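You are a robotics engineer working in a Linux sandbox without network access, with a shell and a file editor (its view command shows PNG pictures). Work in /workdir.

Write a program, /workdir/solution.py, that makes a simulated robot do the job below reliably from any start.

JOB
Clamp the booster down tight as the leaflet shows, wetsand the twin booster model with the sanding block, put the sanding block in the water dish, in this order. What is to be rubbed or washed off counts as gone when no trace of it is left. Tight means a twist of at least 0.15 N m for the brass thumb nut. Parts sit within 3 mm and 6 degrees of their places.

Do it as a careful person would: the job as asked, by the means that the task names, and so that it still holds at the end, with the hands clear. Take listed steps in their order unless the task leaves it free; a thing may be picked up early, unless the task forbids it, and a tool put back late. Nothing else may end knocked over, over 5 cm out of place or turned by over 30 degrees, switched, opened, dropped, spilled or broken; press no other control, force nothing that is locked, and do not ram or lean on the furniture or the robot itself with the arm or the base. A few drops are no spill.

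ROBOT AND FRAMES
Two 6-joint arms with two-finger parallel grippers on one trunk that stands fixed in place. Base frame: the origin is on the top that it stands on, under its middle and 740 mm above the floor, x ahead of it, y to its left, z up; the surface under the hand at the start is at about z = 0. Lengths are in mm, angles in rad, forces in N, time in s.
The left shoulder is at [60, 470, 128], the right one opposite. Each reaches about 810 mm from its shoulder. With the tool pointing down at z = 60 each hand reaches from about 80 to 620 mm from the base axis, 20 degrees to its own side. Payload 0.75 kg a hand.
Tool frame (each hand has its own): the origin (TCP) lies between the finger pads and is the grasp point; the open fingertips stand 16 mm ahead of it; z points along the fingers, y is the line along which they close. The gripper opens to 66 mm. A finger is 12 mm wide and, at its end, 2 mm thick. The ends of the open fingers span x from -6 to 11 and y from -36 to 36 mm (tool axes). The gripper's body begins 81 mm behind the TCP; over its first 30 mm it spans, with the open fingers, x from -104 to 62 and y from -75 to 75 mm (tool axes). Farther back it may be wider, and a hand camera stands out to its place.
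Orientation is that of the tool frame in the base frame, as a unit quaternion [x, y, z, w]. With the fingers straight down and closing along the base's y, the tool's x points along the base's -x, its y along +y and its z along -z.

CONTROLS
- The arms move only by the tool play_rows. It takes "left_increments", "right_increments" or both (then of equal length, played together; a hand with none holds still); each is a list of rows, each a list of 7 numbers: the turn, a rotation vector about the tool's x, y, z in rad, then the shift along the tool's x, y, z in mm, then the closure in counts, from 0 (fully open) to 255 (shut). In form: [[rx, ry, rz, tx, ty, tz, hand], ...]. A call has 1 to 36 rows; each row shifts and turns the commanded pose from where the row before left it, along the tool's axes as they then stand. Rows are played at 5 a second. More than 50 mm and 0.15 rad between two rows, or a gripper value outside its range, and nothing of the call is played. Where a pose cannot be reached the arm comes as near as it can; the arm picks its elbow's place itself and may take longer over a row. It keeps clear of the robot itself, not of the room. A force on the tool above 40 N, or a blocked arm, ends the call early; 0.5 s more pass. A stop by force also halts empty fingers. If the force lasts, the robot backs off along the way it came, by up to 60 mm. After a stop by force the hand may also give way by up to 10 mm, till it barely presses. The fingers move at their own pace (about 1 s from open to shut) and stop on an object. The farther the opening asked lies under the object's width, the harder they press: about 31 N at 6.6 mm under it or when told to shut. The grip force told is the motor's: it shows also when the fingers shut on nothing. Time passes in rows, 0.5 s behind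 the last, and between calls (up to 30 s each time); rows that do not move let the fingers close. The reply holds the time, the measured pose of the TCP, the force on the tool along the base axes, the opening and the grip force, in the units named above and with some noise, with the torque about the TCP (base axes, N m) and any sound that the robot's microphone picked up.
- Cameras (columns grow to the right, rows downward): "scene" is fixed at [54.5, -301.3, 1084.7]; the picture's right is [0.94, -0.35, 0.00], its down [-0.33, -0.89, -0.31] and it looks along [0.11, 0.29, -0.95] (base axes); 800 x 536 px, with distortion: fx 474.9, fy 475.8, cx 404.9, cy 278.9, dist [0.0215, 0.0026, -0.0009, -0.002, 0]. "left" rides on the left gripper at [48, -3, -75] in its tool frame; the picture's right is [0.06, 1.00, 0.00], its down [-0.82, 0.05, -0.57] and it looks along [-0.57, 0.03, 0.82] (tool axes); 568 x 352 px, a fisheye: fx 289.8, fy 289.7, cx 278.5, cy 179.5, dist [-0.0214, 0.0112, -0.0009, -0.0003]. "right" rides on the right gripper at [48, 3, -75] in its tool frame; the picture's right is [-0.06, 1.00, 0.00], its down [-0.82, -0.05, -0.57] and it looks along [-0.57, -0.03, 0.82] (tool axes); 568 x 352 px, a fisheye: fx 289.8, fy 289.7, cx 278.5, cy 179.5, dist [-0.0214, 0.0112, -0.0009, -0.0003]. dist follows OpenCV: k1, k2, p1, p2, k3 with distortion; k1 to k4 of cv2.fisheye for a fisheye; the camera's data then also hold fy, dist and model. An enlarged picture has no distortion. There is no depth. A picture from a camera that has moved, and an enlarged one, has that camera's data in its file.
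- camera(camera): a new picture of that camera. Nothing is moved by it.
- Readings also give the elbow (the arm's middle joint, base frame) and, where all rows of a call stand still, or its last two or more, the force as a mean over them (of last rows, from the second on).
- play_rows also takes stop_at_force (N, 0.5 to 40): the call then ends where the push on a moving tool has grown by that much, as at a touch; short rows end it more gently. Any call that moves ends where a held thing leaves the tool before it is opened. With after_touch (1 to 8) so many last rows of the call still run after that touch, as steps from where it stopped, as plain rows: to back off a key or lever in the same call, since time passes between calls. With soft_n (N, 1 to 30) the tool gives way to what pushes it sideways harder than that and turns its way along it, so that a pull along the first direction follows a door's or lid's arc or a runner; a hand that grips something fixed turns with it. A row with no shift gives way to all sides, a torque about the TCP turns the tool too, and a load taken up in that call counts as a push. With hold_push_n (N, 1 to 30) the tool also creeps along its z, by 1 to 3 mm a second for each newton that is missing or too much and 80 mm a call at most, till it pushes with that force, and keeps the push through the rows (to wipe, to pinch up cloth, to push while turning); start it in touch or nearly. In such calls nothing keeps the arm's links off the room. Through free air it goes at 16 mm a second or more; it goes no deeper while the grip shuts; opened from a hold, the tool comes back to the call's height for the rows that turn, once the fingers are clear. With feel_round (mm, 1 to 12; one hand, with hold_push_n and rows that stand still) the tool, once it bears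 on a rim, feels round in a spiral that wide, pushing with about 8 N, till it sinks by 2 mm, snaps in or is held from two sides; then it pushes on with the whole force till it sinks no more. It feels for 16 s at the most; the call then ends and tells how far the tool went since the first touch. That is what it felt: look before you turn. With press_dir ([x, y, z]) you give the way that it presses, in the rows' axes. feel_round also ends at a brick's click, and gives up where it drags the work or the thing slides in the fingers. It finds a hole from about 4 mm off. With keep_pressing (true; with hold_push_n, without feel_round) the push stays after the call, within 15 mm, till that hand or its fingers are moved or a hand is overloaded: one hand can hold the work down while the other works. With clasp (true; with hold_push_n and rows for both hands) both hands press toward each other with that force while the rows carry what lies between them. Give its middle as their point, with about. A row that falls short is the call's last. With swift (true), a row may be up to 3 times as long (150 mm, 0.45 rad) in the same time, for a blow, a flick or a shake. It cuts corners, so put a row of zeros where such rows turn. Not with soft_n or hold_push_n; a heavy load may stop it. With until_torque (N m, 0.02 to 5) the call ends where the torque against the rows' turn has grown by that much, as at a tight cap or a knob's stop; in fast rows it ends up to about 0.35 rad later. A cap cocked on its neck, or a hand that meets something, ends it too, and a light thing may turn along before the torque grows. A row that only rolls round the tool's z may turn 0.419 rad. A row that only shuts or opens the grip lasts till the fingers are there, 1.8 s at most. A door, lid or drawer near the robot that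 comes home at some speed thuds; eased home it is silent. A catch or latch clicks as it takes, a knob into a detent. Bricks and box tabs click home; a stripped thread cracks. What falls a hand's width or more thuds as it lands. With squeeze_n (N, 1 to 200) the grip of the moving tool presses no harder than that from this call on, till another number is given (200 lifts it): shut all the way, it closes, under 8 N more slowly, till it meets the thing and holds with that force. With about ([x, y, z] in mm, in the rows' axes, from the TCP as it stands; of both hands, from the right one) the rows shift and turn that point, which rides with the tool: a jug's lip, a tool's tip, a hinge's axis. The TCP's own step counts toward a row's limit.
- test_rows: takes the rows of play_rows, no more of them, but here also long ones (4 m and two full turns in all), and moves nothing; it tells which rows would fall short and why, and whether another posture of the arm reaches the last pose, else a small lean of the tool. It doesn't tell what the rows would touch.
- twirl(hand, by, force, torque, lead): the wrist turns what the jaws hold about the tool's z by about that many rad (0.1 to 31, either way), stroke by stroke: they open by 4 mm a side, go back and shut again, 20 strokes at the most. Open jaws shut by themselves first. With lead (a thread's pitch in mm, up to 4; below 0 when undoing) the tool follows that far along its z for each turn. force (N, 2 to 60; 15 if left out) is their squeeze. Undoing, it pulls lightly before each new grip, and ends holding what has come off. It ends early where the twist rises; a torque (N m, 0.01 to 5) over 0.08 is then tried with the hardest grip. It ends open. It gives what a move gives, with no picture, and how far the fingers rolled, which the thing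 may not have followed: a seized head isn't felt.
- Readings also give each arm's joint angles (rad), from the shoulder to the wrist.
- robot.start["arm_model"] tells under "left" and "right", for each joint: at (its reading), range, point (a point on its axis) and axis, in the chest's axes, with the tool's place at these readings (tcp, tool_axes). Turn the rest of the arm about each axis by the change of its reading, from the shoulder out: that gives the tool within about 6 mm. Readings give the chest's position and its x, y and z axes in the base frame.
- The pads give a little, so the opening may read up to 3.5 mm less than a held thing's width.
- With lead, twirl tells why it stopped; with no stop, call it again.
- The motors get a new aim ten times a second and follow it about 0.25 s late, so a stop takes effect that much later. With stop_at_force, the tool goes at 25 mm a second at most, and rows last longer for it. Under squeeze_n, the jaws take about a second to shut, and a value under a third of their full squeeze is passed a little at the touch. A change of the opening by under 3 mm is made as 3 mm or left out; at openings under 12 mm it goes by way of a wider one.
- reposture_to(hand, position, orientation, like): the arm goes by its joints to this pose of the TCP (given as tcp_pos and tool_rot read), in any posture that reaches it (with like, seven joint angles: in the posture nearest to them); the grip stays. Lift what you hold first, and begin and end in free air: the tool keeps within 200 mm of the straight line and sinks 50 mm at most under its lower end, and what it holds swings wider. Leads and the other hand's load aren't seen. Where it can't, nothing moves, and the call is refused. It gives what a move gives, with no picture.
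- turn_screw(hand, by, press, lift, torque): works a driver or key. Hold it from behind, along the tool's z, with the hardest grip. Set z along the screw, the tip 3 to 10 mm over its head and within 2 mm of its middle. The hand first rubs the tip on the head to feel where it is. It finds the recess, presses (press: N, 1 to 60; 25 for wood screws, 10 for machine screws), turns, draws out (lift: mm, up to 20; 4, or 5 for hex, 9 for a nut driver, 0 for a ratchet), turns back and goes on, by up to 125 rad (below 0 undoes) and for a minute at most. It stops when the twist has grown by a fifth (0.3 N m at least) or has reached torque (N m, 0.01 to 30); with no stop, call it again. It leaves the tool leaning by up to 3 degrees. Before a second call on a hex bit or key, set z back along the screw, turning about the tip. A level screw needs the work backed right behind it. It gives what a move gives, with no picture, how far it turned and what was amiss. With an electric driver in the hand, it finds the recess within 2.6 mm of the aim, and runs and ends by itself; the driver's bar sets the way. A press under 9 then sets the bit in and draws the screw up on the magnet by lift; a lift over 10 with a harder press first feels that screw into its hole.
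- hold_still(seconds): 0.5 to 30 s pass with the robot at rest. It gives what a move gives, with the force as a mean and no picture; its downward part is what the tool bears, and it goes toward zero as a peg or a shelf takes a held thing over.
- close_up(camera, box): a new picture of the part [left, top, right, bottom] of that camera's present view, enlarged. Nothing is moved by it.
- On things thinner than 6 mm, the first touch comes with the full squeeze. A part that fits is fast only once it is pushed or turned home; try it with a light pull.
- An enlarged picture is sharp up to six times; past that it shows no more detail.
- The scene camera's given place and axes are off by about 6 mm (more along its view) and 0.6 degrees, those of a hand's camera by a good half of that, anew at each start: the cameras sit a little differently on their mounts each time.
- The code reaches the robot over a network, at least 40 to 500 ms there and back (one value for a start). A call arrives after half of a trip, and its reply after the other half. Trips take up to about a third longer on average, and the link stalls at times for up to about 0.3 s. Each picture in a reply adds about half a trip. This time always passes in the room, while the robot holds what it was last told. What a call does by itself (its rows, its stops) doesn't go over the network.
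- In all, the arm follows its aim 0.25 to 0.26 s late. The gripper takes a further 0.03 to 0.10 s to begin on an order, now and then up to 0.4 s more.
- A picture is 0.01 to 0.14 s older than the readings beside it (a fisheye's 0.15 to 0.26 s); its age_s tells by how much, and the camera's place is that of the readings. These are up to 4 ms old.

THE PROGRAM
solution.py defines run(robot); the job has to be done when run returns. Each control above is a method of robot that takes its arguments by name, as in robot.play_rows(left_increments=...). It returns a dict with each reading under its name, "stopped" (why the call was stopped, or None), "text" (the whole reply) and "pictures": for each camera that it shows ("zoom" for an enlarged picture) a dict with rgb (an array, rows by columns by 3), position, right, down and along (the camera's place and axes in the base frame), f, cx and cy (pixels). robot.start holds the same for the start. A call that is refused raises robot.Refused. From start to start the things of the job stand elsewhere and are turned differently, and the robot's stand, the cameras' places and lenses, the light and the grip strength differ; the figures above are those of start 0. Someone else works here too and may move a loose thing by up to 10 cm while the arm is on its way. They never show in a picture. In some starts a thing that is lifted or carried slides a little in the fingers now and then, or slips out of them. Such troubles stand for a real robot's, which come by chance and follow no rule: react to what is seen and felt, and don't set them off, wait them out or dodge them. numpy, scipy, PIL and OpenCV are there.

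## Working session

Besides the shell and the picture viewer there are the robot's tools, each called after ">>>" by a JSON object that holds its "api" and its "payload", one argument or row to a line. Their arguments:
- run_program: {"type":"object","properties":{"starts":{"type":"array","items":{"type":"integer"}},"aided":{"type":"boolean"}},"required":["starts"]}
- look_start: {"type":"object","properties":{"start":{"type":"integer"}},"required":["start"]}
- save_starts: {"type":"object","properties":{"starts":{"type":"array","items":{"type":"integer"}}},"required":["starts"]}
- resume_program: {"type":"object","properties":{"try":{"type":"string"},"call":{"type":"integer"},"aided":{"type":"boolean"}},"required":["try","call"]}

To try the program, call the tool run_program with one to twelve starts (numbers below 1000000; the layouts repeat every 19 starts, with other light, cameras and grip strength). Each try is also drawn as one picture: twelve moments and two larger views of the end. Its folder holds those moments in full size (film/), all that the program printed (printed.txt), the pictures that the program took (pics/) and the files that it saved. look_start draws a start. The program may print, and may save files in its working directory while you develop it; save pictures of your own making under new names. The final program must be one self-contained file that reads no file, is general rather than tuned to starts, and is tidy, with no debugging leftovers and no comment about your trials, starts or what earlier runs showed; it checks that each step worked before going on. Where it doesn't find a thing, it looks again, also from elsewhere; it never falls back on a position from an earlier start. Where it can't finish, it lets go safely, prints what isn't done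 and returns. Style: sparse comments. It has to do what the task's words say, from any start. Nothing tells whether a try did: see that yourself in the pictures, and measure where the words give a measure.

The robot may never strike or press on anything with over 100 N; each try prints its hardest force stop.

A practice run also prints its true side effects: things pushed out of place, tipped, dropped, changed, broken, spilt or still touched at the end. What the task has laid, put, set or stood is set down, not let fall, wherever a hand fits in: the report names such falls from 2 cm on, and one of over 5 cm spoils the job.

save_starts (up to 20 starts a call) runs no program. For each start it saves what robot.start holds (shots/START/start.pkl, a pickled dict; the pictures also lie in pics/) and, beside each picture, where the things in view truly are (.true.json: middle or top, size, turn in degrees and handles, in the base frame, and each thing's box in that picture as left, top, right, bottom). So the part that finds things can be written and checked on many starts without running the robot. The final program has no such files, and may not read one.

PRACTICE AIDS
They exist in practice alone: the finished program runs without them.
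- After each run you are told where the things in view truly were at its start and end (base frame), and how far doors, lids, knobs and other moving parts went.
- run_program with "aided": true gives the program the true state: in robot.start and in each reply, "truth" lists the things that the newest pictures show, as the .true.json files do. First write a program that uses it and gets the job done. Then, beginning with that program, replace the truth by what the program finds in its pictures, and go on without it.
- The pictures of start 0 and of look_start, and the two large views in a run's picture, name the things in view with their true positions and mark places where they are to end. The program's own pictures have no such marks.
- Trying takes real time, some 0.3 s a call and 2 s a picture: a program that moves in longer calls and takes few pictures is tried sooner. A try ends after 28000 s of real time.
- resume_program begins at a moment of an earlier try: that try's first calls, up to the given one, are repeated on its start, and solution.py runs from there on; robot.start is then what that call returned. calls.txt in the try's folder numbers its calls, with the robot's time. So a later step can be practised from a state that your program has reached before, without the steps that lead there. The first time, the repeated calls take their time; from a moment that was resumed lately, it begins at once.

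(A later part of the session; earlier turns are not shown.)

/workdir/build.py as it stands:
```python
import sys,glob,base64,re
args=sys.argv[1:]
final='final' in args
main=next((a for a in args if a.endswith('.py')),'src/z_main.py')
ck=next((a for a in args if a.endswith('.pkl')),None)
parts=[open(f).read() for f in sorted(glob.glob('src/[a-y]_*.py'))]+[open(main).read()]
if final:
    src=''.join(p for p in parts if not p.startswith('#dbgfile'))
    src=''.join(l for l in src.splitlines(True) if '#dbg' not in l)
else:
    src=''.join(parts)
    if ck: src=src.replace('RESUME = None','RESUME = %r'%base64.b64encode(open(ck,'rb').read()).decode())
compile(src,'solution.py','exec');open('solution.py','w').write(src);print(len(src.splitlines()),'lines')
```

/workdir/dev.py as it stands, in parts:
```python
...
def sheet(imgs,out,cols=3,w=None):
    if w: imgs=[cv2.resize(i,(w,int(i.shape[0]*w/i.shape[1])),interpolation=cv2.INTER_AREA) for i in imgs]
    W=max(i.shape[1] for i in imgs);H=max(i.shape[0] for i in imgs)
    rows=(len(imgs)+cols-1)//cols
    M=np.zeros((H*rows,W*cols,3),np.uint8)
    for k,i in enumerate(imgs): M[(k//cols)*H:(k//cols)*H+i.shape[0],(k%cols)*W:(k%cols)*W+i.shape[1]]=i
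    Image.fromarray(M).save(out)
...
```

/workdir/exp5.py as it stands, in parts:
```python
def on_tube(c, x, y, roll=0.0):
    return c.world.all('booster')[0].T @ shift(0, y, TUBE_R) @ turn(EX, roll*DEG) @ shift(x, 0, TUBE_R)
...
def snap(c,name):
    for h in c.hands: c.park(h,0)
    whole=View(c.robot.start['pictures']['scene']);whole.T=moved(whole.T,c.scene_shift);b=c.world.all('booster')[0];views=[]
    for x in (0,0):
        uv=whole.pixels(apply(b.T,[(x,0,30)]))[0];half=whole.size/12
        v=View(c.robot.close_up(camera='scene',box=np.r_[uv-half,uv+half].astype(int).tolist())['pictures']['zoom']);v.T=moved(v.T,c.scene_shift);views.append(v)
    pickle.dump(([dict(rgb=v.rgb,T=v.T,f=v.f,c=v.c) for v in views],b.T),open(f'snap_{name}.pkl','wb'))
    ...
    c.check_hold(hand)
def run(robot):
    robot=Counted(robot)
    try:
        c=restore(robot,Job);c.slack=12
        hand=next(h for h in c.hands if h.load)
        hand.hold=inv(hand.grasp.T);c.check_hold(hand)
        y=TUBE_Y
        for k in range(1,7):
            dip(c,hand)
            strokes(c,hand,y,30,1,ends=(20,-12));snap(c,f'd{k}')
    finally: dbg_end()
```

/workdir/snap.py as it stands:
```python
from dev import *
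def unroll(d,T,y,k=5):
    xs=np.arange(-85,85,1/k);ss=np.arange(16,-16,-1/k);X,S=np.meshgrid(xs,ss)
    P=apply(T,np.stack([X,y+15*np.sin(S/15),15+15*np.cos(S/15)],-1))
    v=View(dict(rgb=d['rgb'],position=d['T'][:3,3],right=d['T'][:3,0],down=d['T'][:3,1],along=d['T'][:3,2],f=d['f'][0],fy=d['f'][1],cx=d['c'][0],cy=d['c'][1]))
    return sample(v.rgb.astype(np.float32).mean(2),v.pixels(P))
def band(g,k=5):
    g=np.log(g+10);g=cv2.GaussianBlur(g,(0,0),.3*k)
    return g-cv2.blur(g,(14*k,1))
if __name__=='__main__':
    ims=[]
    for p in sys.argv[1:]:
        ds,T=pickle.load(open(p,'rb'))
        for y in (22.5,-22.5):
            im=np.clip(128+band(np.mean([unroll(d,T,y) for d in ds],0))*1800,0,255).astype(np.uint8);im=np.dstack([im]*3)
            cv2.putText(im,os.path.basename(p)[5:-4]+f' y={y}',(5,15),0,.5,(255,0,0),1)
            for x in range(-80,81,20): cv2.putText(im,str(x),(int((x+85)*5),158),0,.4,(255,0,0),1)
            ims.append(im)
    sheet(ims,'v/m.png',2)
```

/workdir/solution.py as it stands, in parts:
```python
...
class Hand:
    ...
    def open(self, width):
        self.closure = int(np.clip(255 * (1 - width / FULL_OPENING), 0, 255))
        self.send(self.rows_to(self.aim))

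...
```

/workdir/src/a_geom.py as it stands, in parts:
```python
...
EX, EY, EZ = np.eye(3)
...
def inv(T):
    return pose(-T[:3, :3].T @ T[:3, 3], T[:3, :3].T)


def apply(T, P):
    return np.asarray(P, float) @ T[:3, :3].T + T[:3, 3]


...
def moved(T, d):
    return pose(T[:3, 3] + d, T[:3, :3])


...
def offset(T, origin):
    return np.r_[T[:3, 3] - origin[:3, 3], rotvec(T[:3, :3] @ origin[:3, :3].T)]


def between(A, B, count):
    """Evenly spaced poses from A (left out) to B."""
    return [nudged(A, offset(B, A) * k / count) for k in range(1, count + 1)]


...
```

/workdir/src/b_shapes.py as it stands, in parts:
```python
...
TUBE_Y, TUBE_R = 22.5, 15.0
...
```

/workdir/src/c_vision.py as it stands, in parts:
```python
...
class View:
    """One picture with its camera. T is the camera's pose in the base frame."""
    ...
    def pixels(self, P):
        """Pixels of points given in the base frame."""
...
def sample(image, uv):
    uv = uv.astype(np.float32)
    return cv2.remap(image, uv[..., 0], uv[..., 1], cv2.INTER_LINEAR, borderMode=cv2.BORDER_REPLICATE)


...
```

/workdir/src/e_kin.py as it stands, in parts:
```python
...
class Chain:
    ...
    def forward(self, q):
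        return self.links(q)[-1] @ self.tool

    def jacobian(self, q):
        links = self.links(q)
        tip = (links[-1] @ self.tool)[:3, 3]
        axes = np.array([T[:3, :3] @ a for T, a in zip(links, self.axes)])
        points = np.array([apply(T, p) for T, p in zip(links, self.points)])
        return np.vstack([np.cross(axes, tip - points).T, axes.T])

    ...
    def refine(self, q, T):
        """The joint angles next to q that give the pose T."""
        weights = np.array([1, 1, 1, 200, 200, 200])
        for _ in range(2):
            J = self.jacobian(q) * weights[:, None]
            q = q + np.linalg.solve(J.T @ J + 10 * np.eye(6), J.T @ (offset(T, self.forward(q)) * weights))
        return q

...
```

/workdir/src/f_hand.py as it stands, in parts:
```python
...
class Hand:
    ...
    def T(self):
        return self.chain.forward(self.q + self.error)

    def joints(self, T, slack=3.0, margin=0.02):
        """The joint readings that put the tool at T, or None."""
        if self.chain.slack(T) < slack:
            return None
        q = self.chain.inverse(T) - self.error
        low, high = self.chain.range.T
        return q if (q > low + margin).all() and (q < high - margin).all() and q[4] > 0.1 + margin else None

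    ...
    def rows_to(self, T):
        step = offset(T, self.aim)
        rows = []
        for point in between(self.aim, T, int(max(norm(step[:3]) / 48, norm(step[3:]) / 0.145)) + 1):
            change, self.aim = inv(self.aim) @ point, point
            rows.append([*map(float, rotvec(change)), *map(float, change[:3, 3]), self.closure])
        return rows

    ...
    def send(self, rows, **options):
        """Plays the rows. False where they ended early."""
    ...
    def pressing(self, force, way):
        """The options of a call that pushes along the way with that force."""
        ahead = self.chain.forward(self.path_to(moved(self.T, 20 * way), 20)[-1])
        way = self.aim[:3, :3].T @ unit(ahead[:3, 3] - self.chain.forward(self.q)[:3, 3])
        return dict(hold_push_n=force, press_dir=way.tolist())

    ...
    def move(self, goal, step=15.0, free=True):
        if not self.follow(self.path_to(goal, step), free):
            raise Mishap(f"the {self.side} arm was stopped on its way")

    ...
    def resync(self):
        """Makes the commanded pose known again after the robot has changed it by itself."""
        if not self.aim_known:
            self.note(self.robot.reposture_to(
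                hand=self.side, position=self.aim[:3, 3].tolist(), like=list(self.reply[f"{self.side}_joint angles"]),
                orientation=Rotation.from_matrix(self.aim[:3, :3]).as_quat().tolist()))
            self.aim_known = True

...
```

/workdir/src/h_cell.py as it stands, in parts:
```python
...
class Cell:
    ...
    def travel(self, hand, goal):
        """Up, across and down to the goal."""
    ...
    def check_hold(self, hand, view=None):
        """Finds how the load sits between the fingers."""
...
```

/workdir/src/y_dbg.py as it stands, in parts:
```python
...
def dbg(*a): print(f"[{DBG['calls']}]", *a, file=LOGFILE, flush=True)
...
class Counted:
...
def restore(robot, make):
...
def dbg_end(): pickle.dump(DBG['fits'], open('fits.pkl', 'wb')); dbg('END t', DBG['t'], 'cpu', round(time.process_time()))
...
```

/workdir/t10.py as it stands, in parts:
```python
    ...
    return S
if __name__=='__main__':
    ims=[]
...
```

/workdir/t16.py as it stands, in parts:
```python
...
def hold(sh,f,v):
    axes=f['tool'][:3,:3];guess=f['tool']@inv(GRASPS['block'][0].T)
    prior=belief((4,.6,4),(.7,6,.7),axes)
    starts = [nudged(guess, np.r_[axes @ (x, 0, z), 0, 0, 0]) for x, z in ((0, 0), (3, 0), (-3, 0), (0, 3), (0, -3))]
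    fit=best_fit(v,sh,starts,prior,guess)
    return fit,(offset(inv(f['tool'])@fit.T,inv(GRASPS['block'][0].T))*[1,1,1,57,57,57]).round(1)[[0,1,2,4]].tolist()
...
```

>>> {"api": "resume_program", "payload": {
  "try": "025_start1",
  "call": 586,
  "aided": true
}}

```text
start 1: the program ran to its end; ended at 1903 s after 307 calls; force stops 0; side effects: harm booked: primer damage (booster, law work: 0 to 1); wet block is still touched; picture: runs/029_start1/film.png
truly, at the start (base frame, mm): cradle plate middle [275.0, -152.0, 51.0], turned 1.0 degrees; twin booster model middle [425.0, 200.0, 24.0], turned -90.0 degrees; blue saddle middle [242.0, 98.0, 19.0], turned -47.0 degrees; blue saddle middle [265.0, 174.0, 19.0], turned -89.0 degrees; blue saddle middle [272.0, 239.0, 19.0], turned -153.0 degrees; orange clamp bar middle [155.0, 215.0, 11.0], turned -32.0 degrees; orange clamp bar middle [243.0, 351.0, 15.0], turned 36.0 degrees; brass thumb nut middle [487.0, 4.0, 16.0], turned -114.0 degrees; brass thumb nut middle [425.0, -386.0, 16.0], turned -151.0 degrees; sanding block middle [120.0, -261.0, 12.0], turned 139.0 degrees; wet dish top [260.0, -376.0, 13.0], turned -22.0 degrees; sanding board middle [360.0, -50.0, 4.0], turned -90.0 degrees; water dish middle [260.0, -376.0, 24.0], turned -22.0 degrees; cradle leaflet middle [635.0, -50.0, 133.0], turned -90.0 degrees
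truly, at the end (base frame, mm): cradle plate middle [273.0, -155.0, 51.0], turned 2.0 degrees; twin booster model middle [273.0, -155.0, 52.0], turned -178.0 degrees; blue saddle middle [274.0, -155.0, 33.0], turned -178.0 degrees; blue saddle middle [180.0, -158.0, 32.0], turned -178.0 degrees; blue saddle middle [368.0, -153.0, 34.0], turned -178.0 degrees; orange clamp bar middle [180.0, -158.0, 68.0], turned 1.0 degrees; orange clamp bar middle [368.0, -152.0, 70.0], turned 1.0 degrees; brass thumb nut middle [179.0, -157.0, 86.0], turned 167.0 degrees; brass thumb nut middle [367.0, -152.0, 88.0], turned 102.0 degrees; sanding block middle [277.0, -471.0, 184.0], turned 0.0 degrees; wet dish top [260.0, -376.0, 13.0], turned -22.0 degrees; water dish middle [260.0, -376.0, 24.0], turned -22.0 degrees; folded blue t-shirt middle [387.0, 540.0, 31.0], turned -89.0 degrees; folded blue t-shirt middle [397.0, 544.0, 10.0], turned -91.0 degrees
```

```bash
cd /workdir; python snap.py runs/029*/snap_d*.pkl; grep touch runs/029*/log.txt
```

```text
[600] touch [ 4.3 -0.4  1.3 -0.1  0.1  0. ]
[651] touch [ 3.4 -0.7  1.8  0.  -0.1 -0.2]
[702] touch [ 4.2  0.4  0.5  0.3 -0.2 -0.2]
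[753] touch [ 5.1 -0.1  1.6  0.1 -0.   0. ]
[804] touch [ 3.8 -0.3  2.1 -0.  -0.1  0.1]
[855] touch [ 4.7 -0.7  1.3 -0.1 -0.2 -0.5]
```

View /workdir/v/m.png

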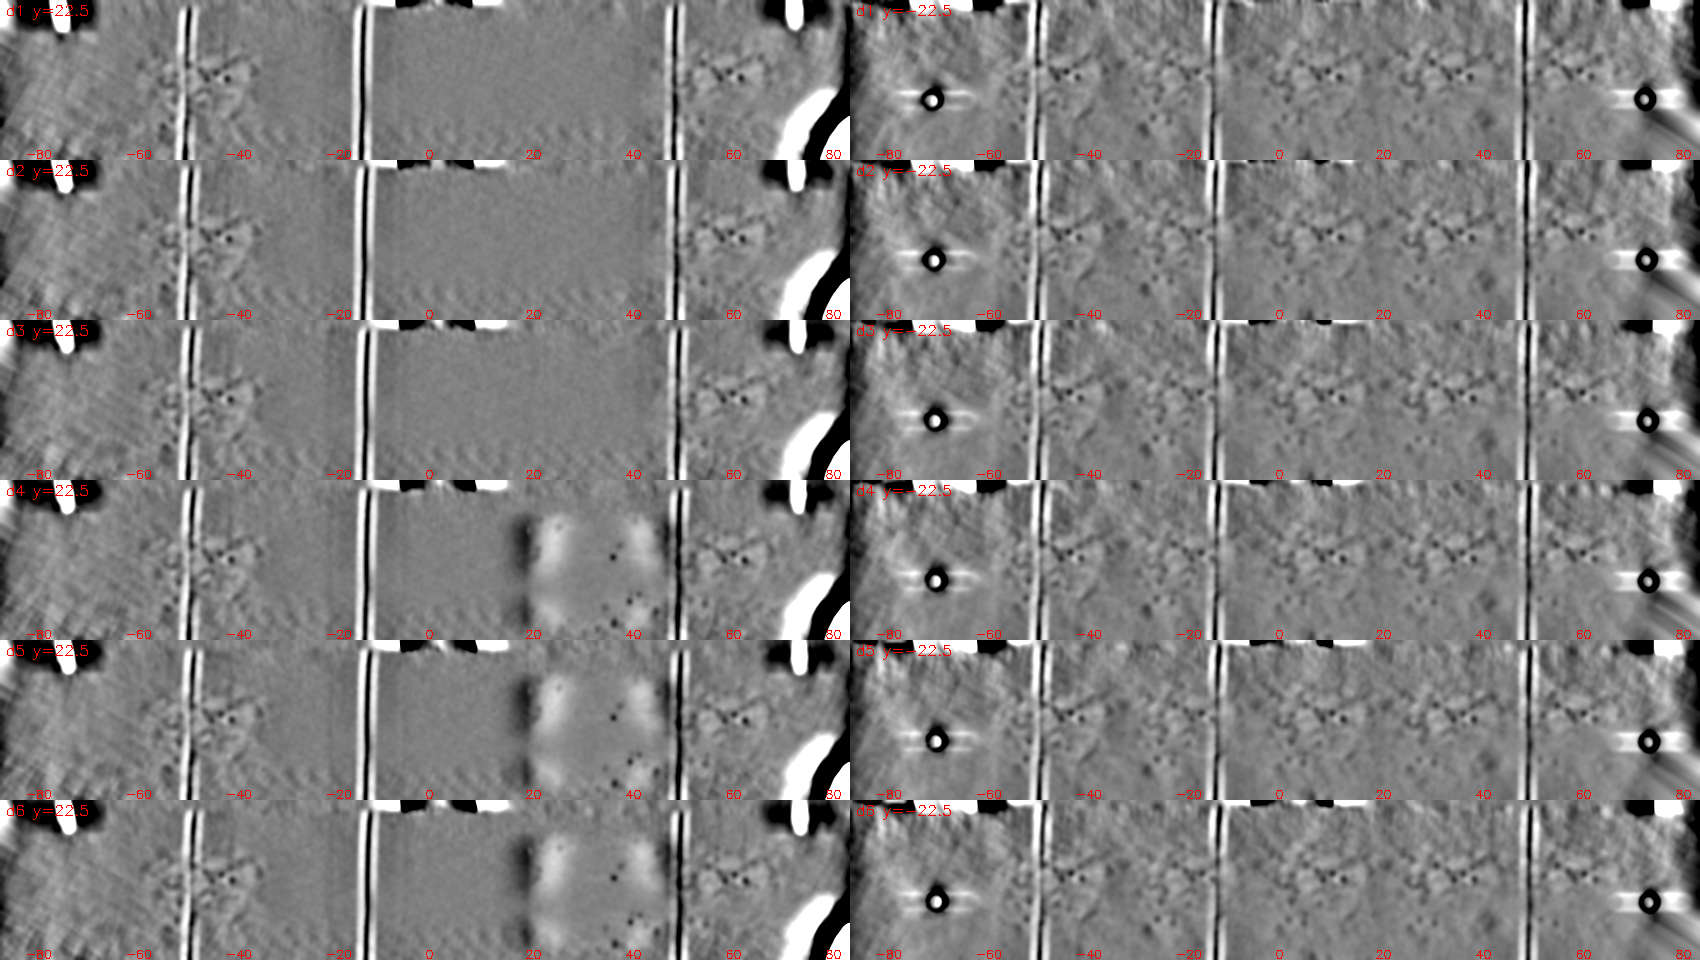

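```bash
cd /workdir && python - <<'E'
import re,numpy as np
L=[l for l in open('runs/029_start1/log.txt') if 'stroke' in l]
A=np.array([[float(v) for v in re.findall(r'-?\d+\.?\d*',l.split('stroke')[1])][:10] for l in L])
np.set_printoptions(precision=1,suppress=True,linewidth=220)
for r in range(6):
    B=A[30*r:30*r+30]
    print(r+1,'fz',B[:,9])
B=A[90:120];print('x',B[:,1]);print('z',B[:,3]);print('y',B[:,2])
E
grep -A3 "^\[753\]" runs/029*/log.txt | cut -c1-400 | head; sed -n '753,786p' runs/029*/calls.txt | awk '{printf "%s:%s ",$1,$2}'; ls -la --time-style=full-iso runs/02[5-9]*/solution.py runs/02[5-9]*/film.png runs/019_*/film.png runs/019_*/solution.py | awk '{print $7,$9}'
```

```text
1 fz [5.  2.  3.9 3.3 3.3 2.9 4.4 1.1 4.  3.6 3.9 3.4 3.4 3.6 4.  3.2 3.4 3.5 3.5 4.3 3.6 3.5 3.9 4.4 4.  4.2 3.6 4.1 3.  4.2]
2 fz [4.5 3.3 3.7 3.9 4.4 3.1 3.6 3.3 4.4 3.7 3.8 3.2 5.1 3.9 2.7 3.3 3.3 3.4 3.2 3.7 3.3 2.7 3.5 2.8 3.4 3.2 2.2 2.4 3.2 3.4]
3 fz [5.2 4.  3.8 3.5 3.  3.9 4.1 3.9 3.4 3.5 2.9 2.7 2.4 3.9 2.8 4.2 2.9 5.4 5.7 3.4 3.2 3.7 4.4 3.4 4.  3.3 4.3 2.  3.  3.7]
4 fz [4.5 4.8 3.6 4.2 3.4 2.5 3.8 4.3 3.3 3.6 4.6 4.9 3.3 4.2 4.4 2.1 6.3 4.  3.3 3.8 3.7 4.5 3.9 3.5 4.5 3.6 3.4 4.8 2.6 1.3]
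5 fz [5.4 5.5 4.  3.9 3.1 2.9 3.5 5.  3.8 5.3 3.8 4.4 3.5 5.1 3.3 4.2 4.3 5.3 4.1 3.4 5.1 5.1 3.2 3.2 4.6 5.2 5.3 4.  3.4 4.5]
6 fz [4.6 4.2 3.8 5.  3.3 2.5 4.9 5.3 4.2 4.8 4.  4.7 3.9 4.6 3.3 4.8 3.4 4.4 2.3 4.7 3.1 4.8 2.3 4.2 3.  4.1 4.2 3.  2.9 3.9]
x [ 18.8 -11.8  20.8 -11.1  19.8 -14.4  20.4  -9.3  18.8 -11.1  20.  -12.8  20.6 -11.7  20.8 -12.9  19.2 -10.3  20.7 -11.9  19.3 -12.4  19.7 -11.5  20.3 -12.4  20.3 -11.5  20.  -12.9]
z [-0.6 -1.3 -0.7 -1.1 -0.5 -1.  -0.8 -1.2 -0.7 -1.3 -0.3 -1.2 -0.7 -1.3 -0.6 -1.1 -0.4 -1.2 -0.7 -1.2 -0.8 -1.2 -0.6 -1.2 -0.8 -1.5 -0.8 -1.3 -0.9 -1.2]
y [ 1.3 -1.   0.4 -1.8  0.6 -1.1 -0.1 -1.8  1.7 -2.8  1.3 -0.8  0.5 -1.3  0.4 -1.6  0.3 -1.9  1.2 -2.4  1.7 -1.7  0.8 -2.5  1.2 -1.7  0.9 -2.3  1.5 -2.2]
[753] r {'hold_push_n': 1} at [ 266.3 -179.2   92.3] f [0.2, 0.8, 2.4] gap 25.7 
[753] touch [ 5.1 -0.1  1.6  0.1 -0.   0. ]
[754] r {'hold_push_n': 1} at [ 252.6 -180.8   89.7] f [6.5, 4.8, 4.5] gap 25.7 
[754] stroke 20 [18.8  1.3 -0.6  0.3  0.2 -0.8] [6.5, 4.8, 4.5] 10.914540177630574
[755] r {'hold_push_n': 1} at [ 283.3 -177.8   89.9] f [-4.6, -5.6, 4.8] gap 25.7 
753:1671.4 754:1672.8 755:1674.6 756:1676.3 757:1678.1 758:1679.9 759:1681.6 760:1683.4 761:1685.2 762:1686.9 763:1688.7 764:1690.5 765:1692.2 766:1694.0 767:1695.8 768:1697.5 769:1699.3 770:1701.1 771:1702.9 772:1704.6 773:1706.4 774:1708.2 775:1709.9 776:1711.7 777:1713.5 778:1715.2 779:1717.0 780:1718.7 781:1720.5 782:1722.3 783:1724.0 784:1725.4 785:1725.5 786:1726.8 00:00:00.000000000 runs/019_start21/film.png
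20:42:15.933880289 runs/019_start21/solution.py
00:00:00.000000000 runs/019_start22/film.png
20:42:00.539181178 runs/019_start22/solution.py
00:00:00.000000000 runs/019_start24/film.png
20:42:00.499054699 runs/019_start24/solution.py
00:00:00.000000000 runs/019_start27/film.png
20:41:41.986610108 runs/019_start27/solution.py
00:00:00.000000000 runs/019_start30/film.png
20:41:43.052732570 runs/019_start30/solution.py
00:00:00.000000000 runs/019_start32/film.png
20:41:42.957509912 runs/019_start32/solution.py
00:00:00.000000000 runs/019_start34/film.png
20:41:56.381080364 runs/019_start34/solution.py
00:00:00.000000000 runs/019_start36/film.png
20:42:03.791736184 runs/019_start36/solution.py
00:00:00.000000000 runs/025_start1/film.png
23:04:57.406741967 runs/025_start1/solution.py
00:00:00.000000000 runs/026_start1/film.png
23:34:21.685744937 runs/026_start1/solution.py
00:00:00.000000000 runs/027_start1/film.png
23:43:36.654986551 runs/027_start1/solution.py
00:00:00.000000000 runs/028_start1/film.png
23:56:31.815468479 runs/028_start1/solution.py
00:00:00.000000000 runs/029_start1/film.png
00:12:02.826142049 runs/029_start1/solution.py
```

```bash
cd /workdir && python - <<'E'
s=open('/workdir/exp5.py').read()
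s=s[:s.index("def run(robot)")]+'''
REC=[]
def rec(hand,tag,still=4):
    if still: hand.send(hand.rows_to(hand.aim)*still)
    r=hand.reply
    REC.append(dict(tag=tag,q=hand.q.copy(),qc=hand.chain.refine(hand.q,hand.aim),T=hand.T,read=hand.read,aim=hand.aim.copy(),f=np.array(r['right_force']),m=np.array(r['right_wrist_torque']),t=r['t'],text=r['text'],J=hand.chain.jacobian(hand.q)))
def run(robot):
    robot=Counted(robot)
    try:
        c=restore(robot,Job);c.slack=12
        hand=next(h for h in c.hands if h.load);hand.quiet=1
        hand.hold=inv(hand.grasp.T);c.check_hold(hand)
        tool=lambda x,h:moved(on_tube(c,x,TUBE_Y)@c.flip@inv(hand.hold),h*EZ)
        c.travel(hand,tool(0,90));hand.resync()
        q0=hand.chain.refine(hand.q,hand.aim)
        for j in range(6):
            for d in (0.05,0,-0.05,0):
                hand.send(hand.rows_to(hand.chain.forward(q0+d*np.eye(6)[j]))+hand.rows_to(hand.aim)*5);rec(hand,('joint',j,d),0)
        for x in (45,15,-15,-45,-15,15,45):
            hand.send([r for T in between(hand.aim,hand.chain.forward(hand.joints(tool(x,30))),4) for r in hand.rows_to(T)]+hand.rows_to(hand.aim)*5);rec(hand,('free',x),0)
        for F,n in ((1,4),(1,8),(1,16),(1,30),(1.5,8),(2,4),(2,8),(2,14),(3,8)):
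            hand.move(tool(0,110));hand.move(tool(0,100),5);z=hand.T[2,3];t=hand.reply['t']
            hand.send(hand.rows_to(hand.aim)*n,**hand.pressing(F,-EZ));rec(hand,('creep',F,n),0)
            dbg('creep',F,n,round(z-hand.T[2,3],1),hand.force,round(hand.reply['t']-t,1))
        dbg(hand.reply['text'])
    finally:
        pickle.dump(REC,open('rec.pkl','wb'));dbg_end()
'''
open('/workdir/exp6.py','w').write(s)
E
python build.py exp6.py runs/025_start1/ck_586.pkl
```

```text
1667 lines
```

>>> {"api": "resume_program", "payload": {
  "try": "025_start1",
  "call": 586,
  "aided": false
}}

```text
start 1: the program ran to its end; ended at 1509 s after 62 calls; force stops 0; side effects: wet block is still touched; picture: runs/030_start1/film.png
truly, at the start (base frame, mm): cradle plate middle [275.0, -152.0, 51.0], turned 1.0 degrees; twin booster model middle [425.0, 200.0, 24.0], turned -90.0 degrees; blue saddle middle [242.0, 98.0, 19.0], turned -47.0 degrees; blue saddle middle [265.0, 174.0, 19.0], turned -89.0 degrees; blue saddle middle [272.0, 239.0, 19.0], turned -153.0 degrees; orange clamp bar middle [155.0, 215.0, 11.0], turned -32.0 degrees; orange clamp bar middle [243.0, 351.0, 15.0], turned 36.0 degrees; brass thumb nut middle [487.0, 4.0, 16.0], turned -114.0 degrees; brass thumb nut middle [425.0, -386.0, 16.0], turned -151.0 degrees; sanding block middle [120.0, -261.0, 12.0], turned 139.0 degrees; wet dish top [260.0, -376.0, 13.0], turned -22.0 degrees; sanding board middle [360.0, -50.0, 4.0], turned -90.0 degrees; water dish middle [260.0, -376.0, 24.0], turned -22.0 degrees; cradle leaflet middle [635.0, -50.0, 133.0], turned -90.0 degrees
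truly, at the end (base frame, mm): cradle plate middle [274.0, -155.0, 51.0], turned 2.0 degrees; twin booster model middle [274.0, -156.0, 52.0], turned -178.0 degrees; blue saddle middle [275.0, -156.0, 33.0], turned -178.0 degrees; blue saddle middle [181.0, -158.0, 32.0], turned -178.0 degrees; blue saddle middle [369.0, -153.0, 34.0], turned -178.0 degrees; orange clamp bar middle [181.0, -158.0, 68.0], turned 1.0 degrees; orange clamp bar middle [369.0, -153.0, 70.0], turned 2.0 degrees; brass thumb nut middle [180.0, -158.0, 86.0], turned 167.0 degrees; brass thumb nut middle [368.0, -152.0, 88.0], turned 102.0 degrees; sanding block middle [273.0, -177.0, 169.0], turned -178.0 degrees; wet dish top [260.0, -376.0, 13.0], turned -22.0 degrees; folded blue t-shirt middle [387.0, 540.0, 31.0], turned -89.0 degrees; folded blue t-shirt middle [397.0, 544.0, 10.0], turned -91.0 degrees; sanding board middle [360.0, -50.0, 4.0], turned -90.0 degrees; water dish middle [260.0, -376.0, 24.0], turned -22.0 degrees; cradle leaflet middle [635.0, -50.0, 133.0], turned -90.0 degrees
```

```bash
cd /workdir; cat runs/030*/log.txt | cut -c1-300; python - <<'E'
import pickle,glob,numpy as np
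np.set_printoptions(precision=2,suppress=True,linewidth=220)
R=pickle.load(open(glob.glob('runs/030*/rec.pkl')[0],'rb'))
for r in R:
    if r['tag'][0]!='creep':
        J=r['J'].copy();J[:3]/=1000
        print(r['tag'],'f',r['f'],'tau',J.T@np.r_[r['f'],r['m']],'lag',((r['qc']-r['q'])*1000).round(1), 'z',round(r['T'][2,3],1))
E
```

```text
[587] fit block 0.89/0.76 hold [-1.2  0.  -0.8 -0.1 -0.  -0.1]
[624] creep 1 4 1.6 [0.6, 0.4, 2.9] 1.3
[627] creep 1 8 4.0 [3.5, 3.1, 1.9] 2.2
[630] creep 1 16 6.9 [0.8, 2.1, 2.3] 3.8
[633] creep 1 30 11.6 [0.9, 1.5, 2.2] 6.5
[636] creep 1.5 8 5.1 [0.0, 0.7, 1.2] 2.1
[639] creep 2 4 3.6 [0.9, 1.9, 3.0] 1.4
[642] creep 2 8 6.7 [2.0, 1.4, 2.8] 2.2
[645] creep 2 14 11.0 [0.2, 0.1, 3.2] 3.3
[648] creep 3 8 9.8 [0.8, -0.3, 2.8] 2.1
[648] t: 1508.9
left_tcp_pos: [280.0, 467.3, 195.7]
left_tool_rot: [0.039, 0.999, -0.012, 0.001]
left_force: [0.6, 0.2, 0.2]
left_mean force: [-0.04, -0.07, 0.18]
left_wrist_torque: [-0.01, 0.01, -0.04]
left_finger_gap: 41.6
left_grip_force: 0.0
left_joint angles: [-0.01, -0.456, 0.0, 2.121, 0.026, 1.477, -0.089]
left_elbow: [-19.0, 468.9, 424.0]
right_tcp_pos: [272.4, -177.6, 180.7]
right_tool_rot: [1.0, -0.003, 0.03, 0.006]
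right_force: [0.8, -0.3, 2.8]
right_mean force: [0.69, 0.52, 2.43]
right_wrist_torque: [-0.12, 0.03, 0.02]
right_finger_gap: 25.7
right_grip_force: 31.8
right_joint angles: [0.974, 0.003, 0.0, 1.728, -0.058, 1.388, -2.154]
right_elbow: [94.0, -420.0, 428.1]
right joints allow a turn about the tool's z of: [5.061, -0.873]
chest position: [-0.1, -0.1, 128.2]
chest axes: [[1.0, 0.0, 0.0], [0.0, 1.0, 0.0], [0.0, 0.0, 1.0]]
[648] END t 1508.9 cpu 1
('joint', 0, 0.05) f [ 0.3  0.7 -2.5] tau [ 0.04  0.81  0.43  0.13 -0.27  0.02] lag [  0.5 -24.8 -11.5   0.2  -0.2  -1.4] z 180.5
('joint', 0, 0) f [ 1.3  2.1 -2.4] tau [ 0.13  1.05  0.16  0.07 -0.44 -0.06] lag [ -0.4 -23.4 -11.7   2.6  -0.5   1.3] z 181.0
('joint', 0, -0.05) f [ 0.   2.2 -2.2] tau [ 0.5   0.79  0.13  0.32 -0.45  0.01] lag [ -1.8 -22.8 -10.7   2.3  -0.5   1.9] z 181.5
('joint', 0, 0) f [ 2.2  0.9 -1.4] tau [-0.38  0.55 -0.13 -0.29 -0.45 -0.07] lag [  5.5 -22.6  -9.1  -1.4  -1.4   2. ] z 182.0
('joint', 1, 0.05) f [-0.9 -3.  -0.2] tau [-0.36 -0.08  0.8  -0.13  0.57 -0.02] lag [ 0.2 -4.1 -8.  -0.1 -1.9 -6.5] z 170.9
('joint', 1, 0) f [ 1.9  2.7 -2.4] tau [ 0.06  0.91 -0.23 -0.01 -0.79 -0.03] lag [  0.1 -22.5  -8.9   0.4  -0.8  -1.7] z 182.1
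('joint', 1, -0.05) f [ 1.8  2.5 -2.1] tau [-0.04  0.84 -0.19 -0.08 -0.72  0.05] lag [ -0.1 -25.6  -7.7   0.8  -3.   -2.6] z 199.4
('joint', 1, 0) f [-1.2 -2.9  0. ] tau [-0.27 -0.31  0.61 -0.11  0.49  0.01] lag [-0.9 -0.7 -7.6  1.5 -4.1 -2.2] z 190.4
('joint', 2, 0.05) f [0.2 1.4 3.2] tau [ 0.25 -0.92 -1.13  0.03 -0.12 -0.03] lag [-0.7 -1.2  0.1  0.4 -2.8 -1.1] z 177.5
('joint', 2, 0) f [-3.7 -3.8 -2.3] tau [ 0.3   0.43  1.87  0.26  0.96 -0.02] lag [ -0.1  -3.7 -10.6   1.4  -5.2   0.5] z 188.4
('joint', 2, -0.05) f [-3.1 -3.2 -1.6] tau [ 0.23  0.41  1.64  0.24  1.03 -0.  ] lag [ -0.5  -4.4 -15.9   1.3  -5.9  -0.5] z 201.9
('joint', 2, 0) f [0.9 0.9 1.6] tau [-0.06 -0.42 -0.71 -0.13 -0.18 -0.02] lag [-0.6 -2.7 -7.   4.2 -3.1 -0.3] z 189.9
('joint', 3, 0.05) f [-0.6 -1.4 -1.2] tau [-0.12  0.26  0.64 -0.12  0.23  0.01] lag [-0.6 -3.1 -6.6  8.8 -4.3 -3.4] z 189.8
('joint', 3, 0) f [0.7 1.  1.7] tau [-0.01 -0.4  -0.67  0.03 -0.11  0.01] lag [ 0.1 -3.4 -7.5 -3.1 -1.8  1.4] z 189.4
('joint', 3, -0.05) f [ 0.2 -1.1 -0.4] tau [-0.26 -0.01  0.21 -0.09  0.06 -0.03] lag [-0.2 -3.1 -8.1 -2.3  2.7 -3.1] z 189.9
('joint', 3, 0) f [-1.  -1.4  0.5] tau [ 0.01 -0.36  0.18 -0.04  0.26 -0.02] lag [ 0.5 -4.  -7.8  3.2  0.6 -3.2] z 189.2
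('joint', 4, 0.05) f [1.5 0.7 0.3] tau [-0.29 -0.15 -0.56 -0.2  -0.41  0.02] lag [-0.4 -3.5 -8.8  1.2  6.7 -2.5] z 188.9
('joint', 4, 0) f [-0.3 -1.3 -0.4] tau [-0.16  0.21  0.56 -0.14  0.39 -0.04] lag [-1.1 -5.1 -7.6  2.1 -4.1 -2.6] z 188.8
('joint', 4, -0.05) f [-1.2 -1.   0.4] tau [ 0.1  -0.09  0.38  0.12  0.44  0.03] lag [ 0.  -6.1 -6.4  0.  -7.5 -0.5] z 189.3
('joint', 4, 0) f [0.6 0.7 0.7] tau [-0.06 -0.35 -0.58 -0.03 -0.34  0.04] lag [-0.8 -4.2 -9.3  2.7  6.8 -0.8] z 188.7
('joint', 5, 0.05) f [-1.6 -2.4 -1.3] tau [-0.05  0.17  0.96  0.01  0.46  0.02] lag [-0.4 -4.8 -8.7  2.4 -0.3 -0.1] z 188.6
('joint', 5, 0) f [-1.5 -3.5 -1.8] tau [-0.33  0.33  1.35 -0.15  0.66  0.02] lag [-0.2 -6.  -7.2  2.1 -3.6 -5.7] z 188.6
('joint', 5, -0.05) f [-2.1 -3.  -2.9] tau [-0.03  0.69  1.63  0.01  0.61  0.01] lag [-0.5 -5.8 -7.1  2.3 -3.9 -2. ] z 188.7
('joint', 5, 0) f [-1.2 -0.9 -0.3] tau [0.14 0.06 0.47 0.09 0.32 0.02] lag [-0.3 -5.7 -7.3  2.  -3.7  2.2] z 188.7
('free', 45) f [ 2.7  4.5 -0.1] tau [-0.    0.09 -1.49 -0.02 -0.91 -0.03] lag [  2.8 -14.6  -2.2   1.3  -5.5   2.6] z 114.7
('free', 15) f [-2.9 -3.7 -1.2] tau [ 0.14  0.34  1.65  0.09  0.79 -0.02] lag [-2.9 -6.4 -9.7  2.2  0.6 -1.1] z 116.0
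('free', -15) f [-3.2 -3.8 -1.5] tau [ 0.08  0.46  1.79  0.06  0.85 -0.  ] lag [ -2.1  -2.6 -12.8   4.    0.7  -0.4] z 117.2
('free', -45) f [-2.7 -4.6 -2. ] tau [-0.37  0.67  1.98 -0.21  0.89 -0.01] lag [ -2.3  -2.2 -17.2   4.4   7.   -0.2] z 116.8
('free', -15) f [ 4.7  5.4 -1.1] tau [-0.11  0.43 -1.75 -0.14 -1.28 -0.03] lag [  4.7 -27.6   1.6  -0.1  -3.5   7.7] z 112.0
('free', 15) f [ 4.1  5.6 -1.1] tau [-0.07  0.43 -1.71 -0.05 -1.23 -0.02] lag [  2.4 -27.6   5.9  -0.2  -8.9   5.1] z 112.9
('free', 45) f [3.7 6.1 0. ] tau [-0.07  0.01 -2.12 -0.02 -1.29  0.02] lag [  3.5 -29.    9.5  -1.5 -10.9   2.4] z 113.1
```

```bash
cd /workdir && python - <<'E'
s=open('/workdir/exp6.py').read()
a=s.index("        c.travel(hand,tool(0,90))");b=s.index("    finally:\n        pickle.dump(REC")
s=s[:a]+'''        c.travel(hand,tool(0,30));hand.resync();hand.move(tool(0,4),5)
        def show(tag):
            rec(hand,tag,0);rel=offset(inv(on_tube(c,0,TUBE_Y))@hand.T@hand.hold@inv(c.flip),np.eye(4))
            dbg(tag,rel[:3],'cmd z',round(hand.aim[2,3]-hand.read[2,3],1),'f',hand.reply.get('right_mean force'))
            return hand.reply['right_mean force'][2]
        def go(d,n=1):
            hand.send([r for T in between(hand.aim,moved(hand.aim,d),n) for r in hand.rows_to(T)]+hand.rows_to(hand.aim)*4)
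        for k in range(16):
            go(-1.0*EZ)
            if show(('down',k))>6: break
        for k in range(3):
            go(1.0*EZ);show(('up',k))
        along=on_tube(c,0,0)[:3,0]
        for d in [4,4,4,4,12,12]+[-4,-4,-4,-4,-8,-16,-20,-20]+[4,4,4,4,8,16,20,20]:
            go(d*along,2)
            if show(('along',d))>9: go(2*EZ);show('eased')
        hand.move(moved(hand.T,20*EZ),7,free=False)
        snap(c,'e')
'''+s[b:]
open('/workdir/exp6.py','w').write(s)
E
python build.py exp6.py runs/025_start1/ck_586.pkl
```

```text
1673 lines
```

>>> {"api": "resume_program", "payload": {
  "try": "025_start1",
  "call": 586,
  "aided": false
}}

```text
start 1: the program ran to its end; ended at 1465 s after 40 calls; force stops 0; side effects: wet block is still touched; picture: runs/031_start1/film.png
truly, at the start (base frame, mm): cradle plate middle [275.0, -152.0, 51.0], turned 1.0 degrees; twin booster model middle [425.0, 200.0, 24.0], turned -90.0 degrees; blue saddle middle [242.0, 98.0, 19.0], turned -47.0 degrees; blue saddle middle [265.0, 174.0, 19.0], turned -89.0 degrees; blue saddle middle [272.0, 239.0, 19.0], turned -153.0 degrees; orange clamp bar middle [155.0, 215.0, 11.0], turned -32.0 degrees; orange clamp bar middle [243.0, 351.0, 15.0], turned 36.0 degrees; brass thumb nut middle [487.0, 4.0, 16.0], turned -114.0 degrees; brass thumb nut middle [425.0, -386.0, 16.0], turned -151.0 degrees; sanding block middle [120.0, -261.0, 12.0], turned 139.0 degrees; wet dish top [260.0, -376.0, 13.0], turned -22.0 degrees; sanding board middle [360.0, -50.0, 4.0], turned -90.0 degrees; water dish middle [260.0, -376.0, 24.0], turned -22.0 degrees; cradle leaflet middle [635.0, -50.0, 133.0], turned -90.0 degrees
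truly, at the end (base frame, mm): cradle plate middle [274.0, -155.0, 51.0], turned 2.0 degrees; twin booster model middle [274.0, -156.0, 52.0], turned -178.0 degrees; blue saddle middle [274.0, -156.0, 33.0], turned -178.0 degrees; blue saddle middle [180.0, -158.0, 32.0], turned -178.0 degrees; blue saddle middle [369.0, -153.0, 34.0], turned -178.0 degrees; orange clamp bar middle [180.0, -158.0, 68.0], turned 1.0 degrees; orange clamp bar middle [368.0, -153.0, 70.0], turned 2.0 degrees; brass thumb nut middle [180.0, -158.0, 86.0], turned 167.0 degrees; brass thumb nut middle [368.0, -152.0, 88.0], turned 102.0 degrees; sanding block middle [278.0, -470.0, 184.0], turned 0.0 degrees; wet dish top [260.0, -376.0, 13.0], turned -22.0 degrees; water dish middle [260.0, -376.0, 24.0], turned -22.0 degrees; folded blue t-shirt middle [387.0, 540.0, 31.0], turned -89.0 degrees; folded blue t-shirt middle [397.0, 544.0, 10.0], turned -91.0 degrees
```

```bash
cd /workdir; cat runs/031*/log.txt | cut -c1-300
```

```text
[587] fit block 0.89/0.76 hold [-1.2  0.  -0.8 -0.1 -0.  -0.1]
[592] ('down', 0) [0.5 0.6 0.2] cmd z 2.0 f [0.38, 0.49, 2.28]
[593] ('down', 1) [ 0.6  0.7 -0.2] cmd z 1.4 f [0.25, 0.43, 2.26]
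[594] ('down', 2) [ 0.5  0.7 -0.9] cmd z 1.1 f [-0.4, -0.75, 5.91]
[595] ('down', 3) [ 0.4  0.5 -1. ] cmd z 0.2 f [0.49, 0.34, 10.17]
[596] ('up', 0) [ 0.4  0.5 -1. ] cmd z 1.2 f [0.97, 0.42, 8.2]
[597] ('up', 1) [ 0.4  0.5 -1. ] cmd z 2.2 f [0.85, 0.39, 5.6]
[598] ('up', 2) [ 0.6  0.8 -1. ] cmd z 3.2 f [0.11, 0.22, 1.16]
[599] ('along', 4) [ 0.7  0.8 -1. ] cmd z 3.1 f [4.55, 3.53, 3.35]
[600] ('along', 4) [ 1.6  1.5 -1.1] cmd z 3.1 f [6.78, 5.6, 4.69]
[601] ('along', 4) [ 5.   2.5 -1. ] cmd z 3.0 f [6.6, 4.58, 5.01]
[602] ('along', 4) [ 8.5  2.6 -1. ] cmd z 2.9 f [6.64, 4.28, 5.19]
[603] ('along', 12) [21.2  1.3 -0.8] cmd z 2.7 f [6.08, 4.73, 4.98]
[604] ('along', 12) [33.5  0.8 -0.5] cmd z 2.4 f [6.29, 4.64, 4.97]
[605] ('along', -4) [33.9  0.8 -0.4] cmd z 2.5 f [1.9, 0.19, 2.29]
[606] ('along', -4) [34.3  0.6 -0.4] cmd z 2.6 f [-2.13, -3.2, 1.53]
[607] ('along', -4) [34.2  0.4 -0.5] cmd z 2.8 f [-4.34, -4.57, 2.73]
[608] ('along', -4) [30.7 -0.1 -0.9] cmd z 3.2 f [-5.4, -4.89, 3.0]
[609] ('along', -8) [23.1  0.3 -0.9] cmd z 3.2 f [-5.97, -5.16, 3.85]
[610] ('along', -16) [ 5.4  0.8 -1. ] cmd z 3.3 f [-4.85, -4.57, 1.75]
[611] ('along', -20) [-15.7   0.4  -1.6] cmd z 3.9 f [-5.05, -4.88, 2.28]
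[612] ('along', -20) [-34.5   0.4  -1.9] cmd z 4.2 f [-5.59, -4.52, 2.17]
[613] ('along', 4) [-34.5   0.3  -1.9] cmd z 4.1 f [0.03, 0.58, 2.69]
[614] ('along', 4) [-34.5   0.3  -1.9] cmd z 4.0 f [4.08, 4.08, 6.19]
[615] ('along', 4) [-33.2   1.1  -1.6] cmd z 3.6 f [6.89, 5.55, 4.6]
[616] ('along', 4) [-30.9   1.6  -1.5] cmd z 3.5 f [7.01, 4.87, 4.39]
[617] ('along', 8) [-22.4   1.9  -1.5] cmd z 3.5 f [6.53, 4.9, 4.74]
[618] ('along', 16) [-7.2  1.5 -1.2] cmd z 3.2 f [6.32, 4.26, 5.56]
[619] ('along', 20) [14.1  1.  -0.7] cmd z 2.6 f [6.08, 4.78, 5.24]
[620] ('along', 20) [35.3  0.  -0.5] cmd z 2.5 f [5.6, 4.78, 4.84]
[626] END t 1464.9 cpu 1
```

```bash
cd /workdir && cat t10.py | head -30; cat > t17.py <<'E'
from dev import *
def mkview(d): return View(dict(rgb=d['rgb'],position=d['T'][:3,3],right=d['T'][:3,0],down=d['T'][:3,1],along=d['T'][:3,2],f=d['f'][0],fy=d['f'][1],cx=d['c'][0],cy=d['c'][1]))
K=3
def surf(views,T):
    X,S=np.meshgrid(np.arange(-61*K,69*K)/K,np.arange(-7*K,7*K+1)/K/15)
    out=[]
    for y in (22.5,-22.5):
        P=apply(T,np.stack([X,y+15*np.sin(S),15+15*np.cos(S)],-1))
        g=np.mean([np.log(sample(v.rgb.mean(2).astype(np.float32),v.pixels(P))+10) for v in views],0)
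        g=cv2.GaussianBlur(g,(0,0),.3*K)-cv2.GaussianBlur(g,(0,0),1.5*K,sigmaY=1.5*K)
        g=g-cv2.blur(g,(12*K,1))
        col=g.mean(0);g=g-col
        bad=ndimage.binary_dilation(np.abs(col)>.02,iterations=2*K)
        g[:,bad]=0;out.append(g)
    return np.array(out)
def patches(s): return s.reshape(2,-1,5,26*K).transpose(0,2,1,3).reshape(10,-1,26*K)
def load(p):
    ds,T=pickle.load(open(p,'rb'));return [mkview(d) for d in ds],T
if __name__=='__main__':
    B=patches(surf(*load('runs/026_start1/snap_a0.pkl')))
    for p in sorted(glob.glob('runs/026*/snap_a*')+glob.glob('runs/027*/snap_b*')+glob.glob('runs/028*/snap_c*')):
        v,T=load(p)
        best=None
        A=patches(surf(v,T))
        own=(A*B).sum((1,2))/(B*B).sum((1,2))
        Tm=B.sum(0)-B
        loo=(A*Tm).sum((1,2))/(B*Tm).sum((1,2))
        print(p[-10:-4],'own',own,'loo',loo)
    sheet([np.dstack([np.clip(128+np.vstack(surf(*load(p)))*3000,0,255).astype(np.uint8)]*3) for p in ('runs/026_start1/snap_a0.pkl','runs/026_start1/snap_a5.pkl','runs/028_start1/snap_c4.pkl')],'v/m.png',1,1170)
E
python t17.py
```

```text
from dev import *
def scene(d):
    S=pickle.load(open(d+'/scene.pkl','rb'))
    S['view']=overhead([View(p) for p in S['tiles']],(0,-580),(600,500))
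    return S
if __name__=='__main__':
    ims=[]
    for d in sorted(glob.glob('runs/019_*')):
        t=time.time();S=scene(d);print(d,len(S['tiles']),time.time()-t);ims.append(S['view'].rgb)
    sheet(ims,'v/m.png',4,480)
nap_a0 own [1. 1. 1. 1. 1. 1. 1. 1. 1. 1.] loo [1. 1. 1. 1. 1. 1. 1. 1. 1. 1.]
nap_a1 own [0.9 0.7 0.7 0.7 0.8 1.  1.  1.  1.  1. ] loo [0.9 0.8 0.7 0.7 0.4 1.  1.  1.  1.  1. ]
nap_a2 own [0.9 0.6 0.  0.5 0.7 1.  1.  1.  1.  1. ] loo [0.9 0.6 0.  0.5 0.4 1.  1.  1.  1.  1.2]
nap_a3 own [0.8 0.  0.  0.  0.6 0.9 1.  1.  1.  0.9] loo [ 0.7  0.   0.   0.  -2.2  1.   1.   1.   1.   0.8]
nap_a4 own [0.6 0.1 0.  0.  0.5 0.9 1.  0.9 1.  1. ] loo [ 0.6  0.  -0.   0.   3.5  1.   1.   1.   1.   0.8]
nap_a5 own [ 0.   0.  -0.  -0.   0.   1.   0.9  0.9  1.   0.9] loo [-0.   0.  -0.   0.   4.7  1.   1.   1.   1.1  1. ]
_b1dry own [0.6 0.  0.  0.  0.6 1.  1.  0.9 1.  1. ] loo [0.6 0.  0.  0.  3.8 1.  1.  1.  1.  1.1]
p_b2F1 own [ 0.6  0.  -0.   0.   0.6  0.8  0.6  0.5  0.7  0.9] loo [ 0.6  0.  -0.  -0.   5.7  0.8  0.6  0.5  0.7  0.9]
p_b3F6 own [ 0.1 -0.   0.1  0.1  0.   0.8  0.6  0.5  0.8  0.9] loo [0.1 0.  0.  0.  0.7 0.8 0.6 0.6 0.8 0.7]
dryout own [0.1 0.  0.  0.  0.  0.8 0.1 0.  0.  0.8] loo [ 0.   0.   0.   0.   2.5  0.8  0.1 -0.   0.   0.9]
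nap_b5 own [ 0.  -0.   0.  -0.   0.1  0.8  0.1  0.   0.1  0.5] loo [ 0.   0.   0.  -0.   5.9  0.8  0.1 -0.   0.   0.7]
nap_b6 own [ 0.  -0.   0.   0.   0.   0.1  0.   0.   0.1  0.5] loo [ 0.  -0.  -0.  -0.   9.3 -0.   0.  -0.   0.   0.8]
nap_c0 own [1. 1. 1. 1. 1. 1. 1. 1. 1. 1.] loo [ 1.   1.   1.   1.  -2.4  1.   1.   1.   1.   0.8]
nap_c1 own [0.1 0.  0.  0.  0.6 0.8 0.6 0.6 0.7 0.9] loo [ 0.1 -0.   0.  -0.   5.   0.8  0.6  0.6  0.7  1. ]
nap_c2 own [0.1 0.  0.  0.  0.  0.6 0.1 0.  0.1 0.6] loo [ 0.   0.  -0.   0.   1.4  0.6  0.  -0.   0.   0.9]
nap_c3 own [ 0.1 -0.   0.   0.1  0.   0.1  0.1  0.   0.1  0.5] loo [ 0.1  0.  -0.   0.   3.9  0.   0.  -0.   0.   0.4]
nap_c4 own [0.1 0.  0.  0.  0.1 0.  0.  0.  0.1 0.1] loo [ 0.   0.  -0.  -0.   2.8 -0.   0.  -0.   0.  -0.2]
nap_c5 own [-0.   0.   0.   0.   0.   0.  -0.  -0.   0.1  0.1] loo [ 0.   0.  -0.   0.  10.  -0.   0.   0.  -0.   0.2]
```

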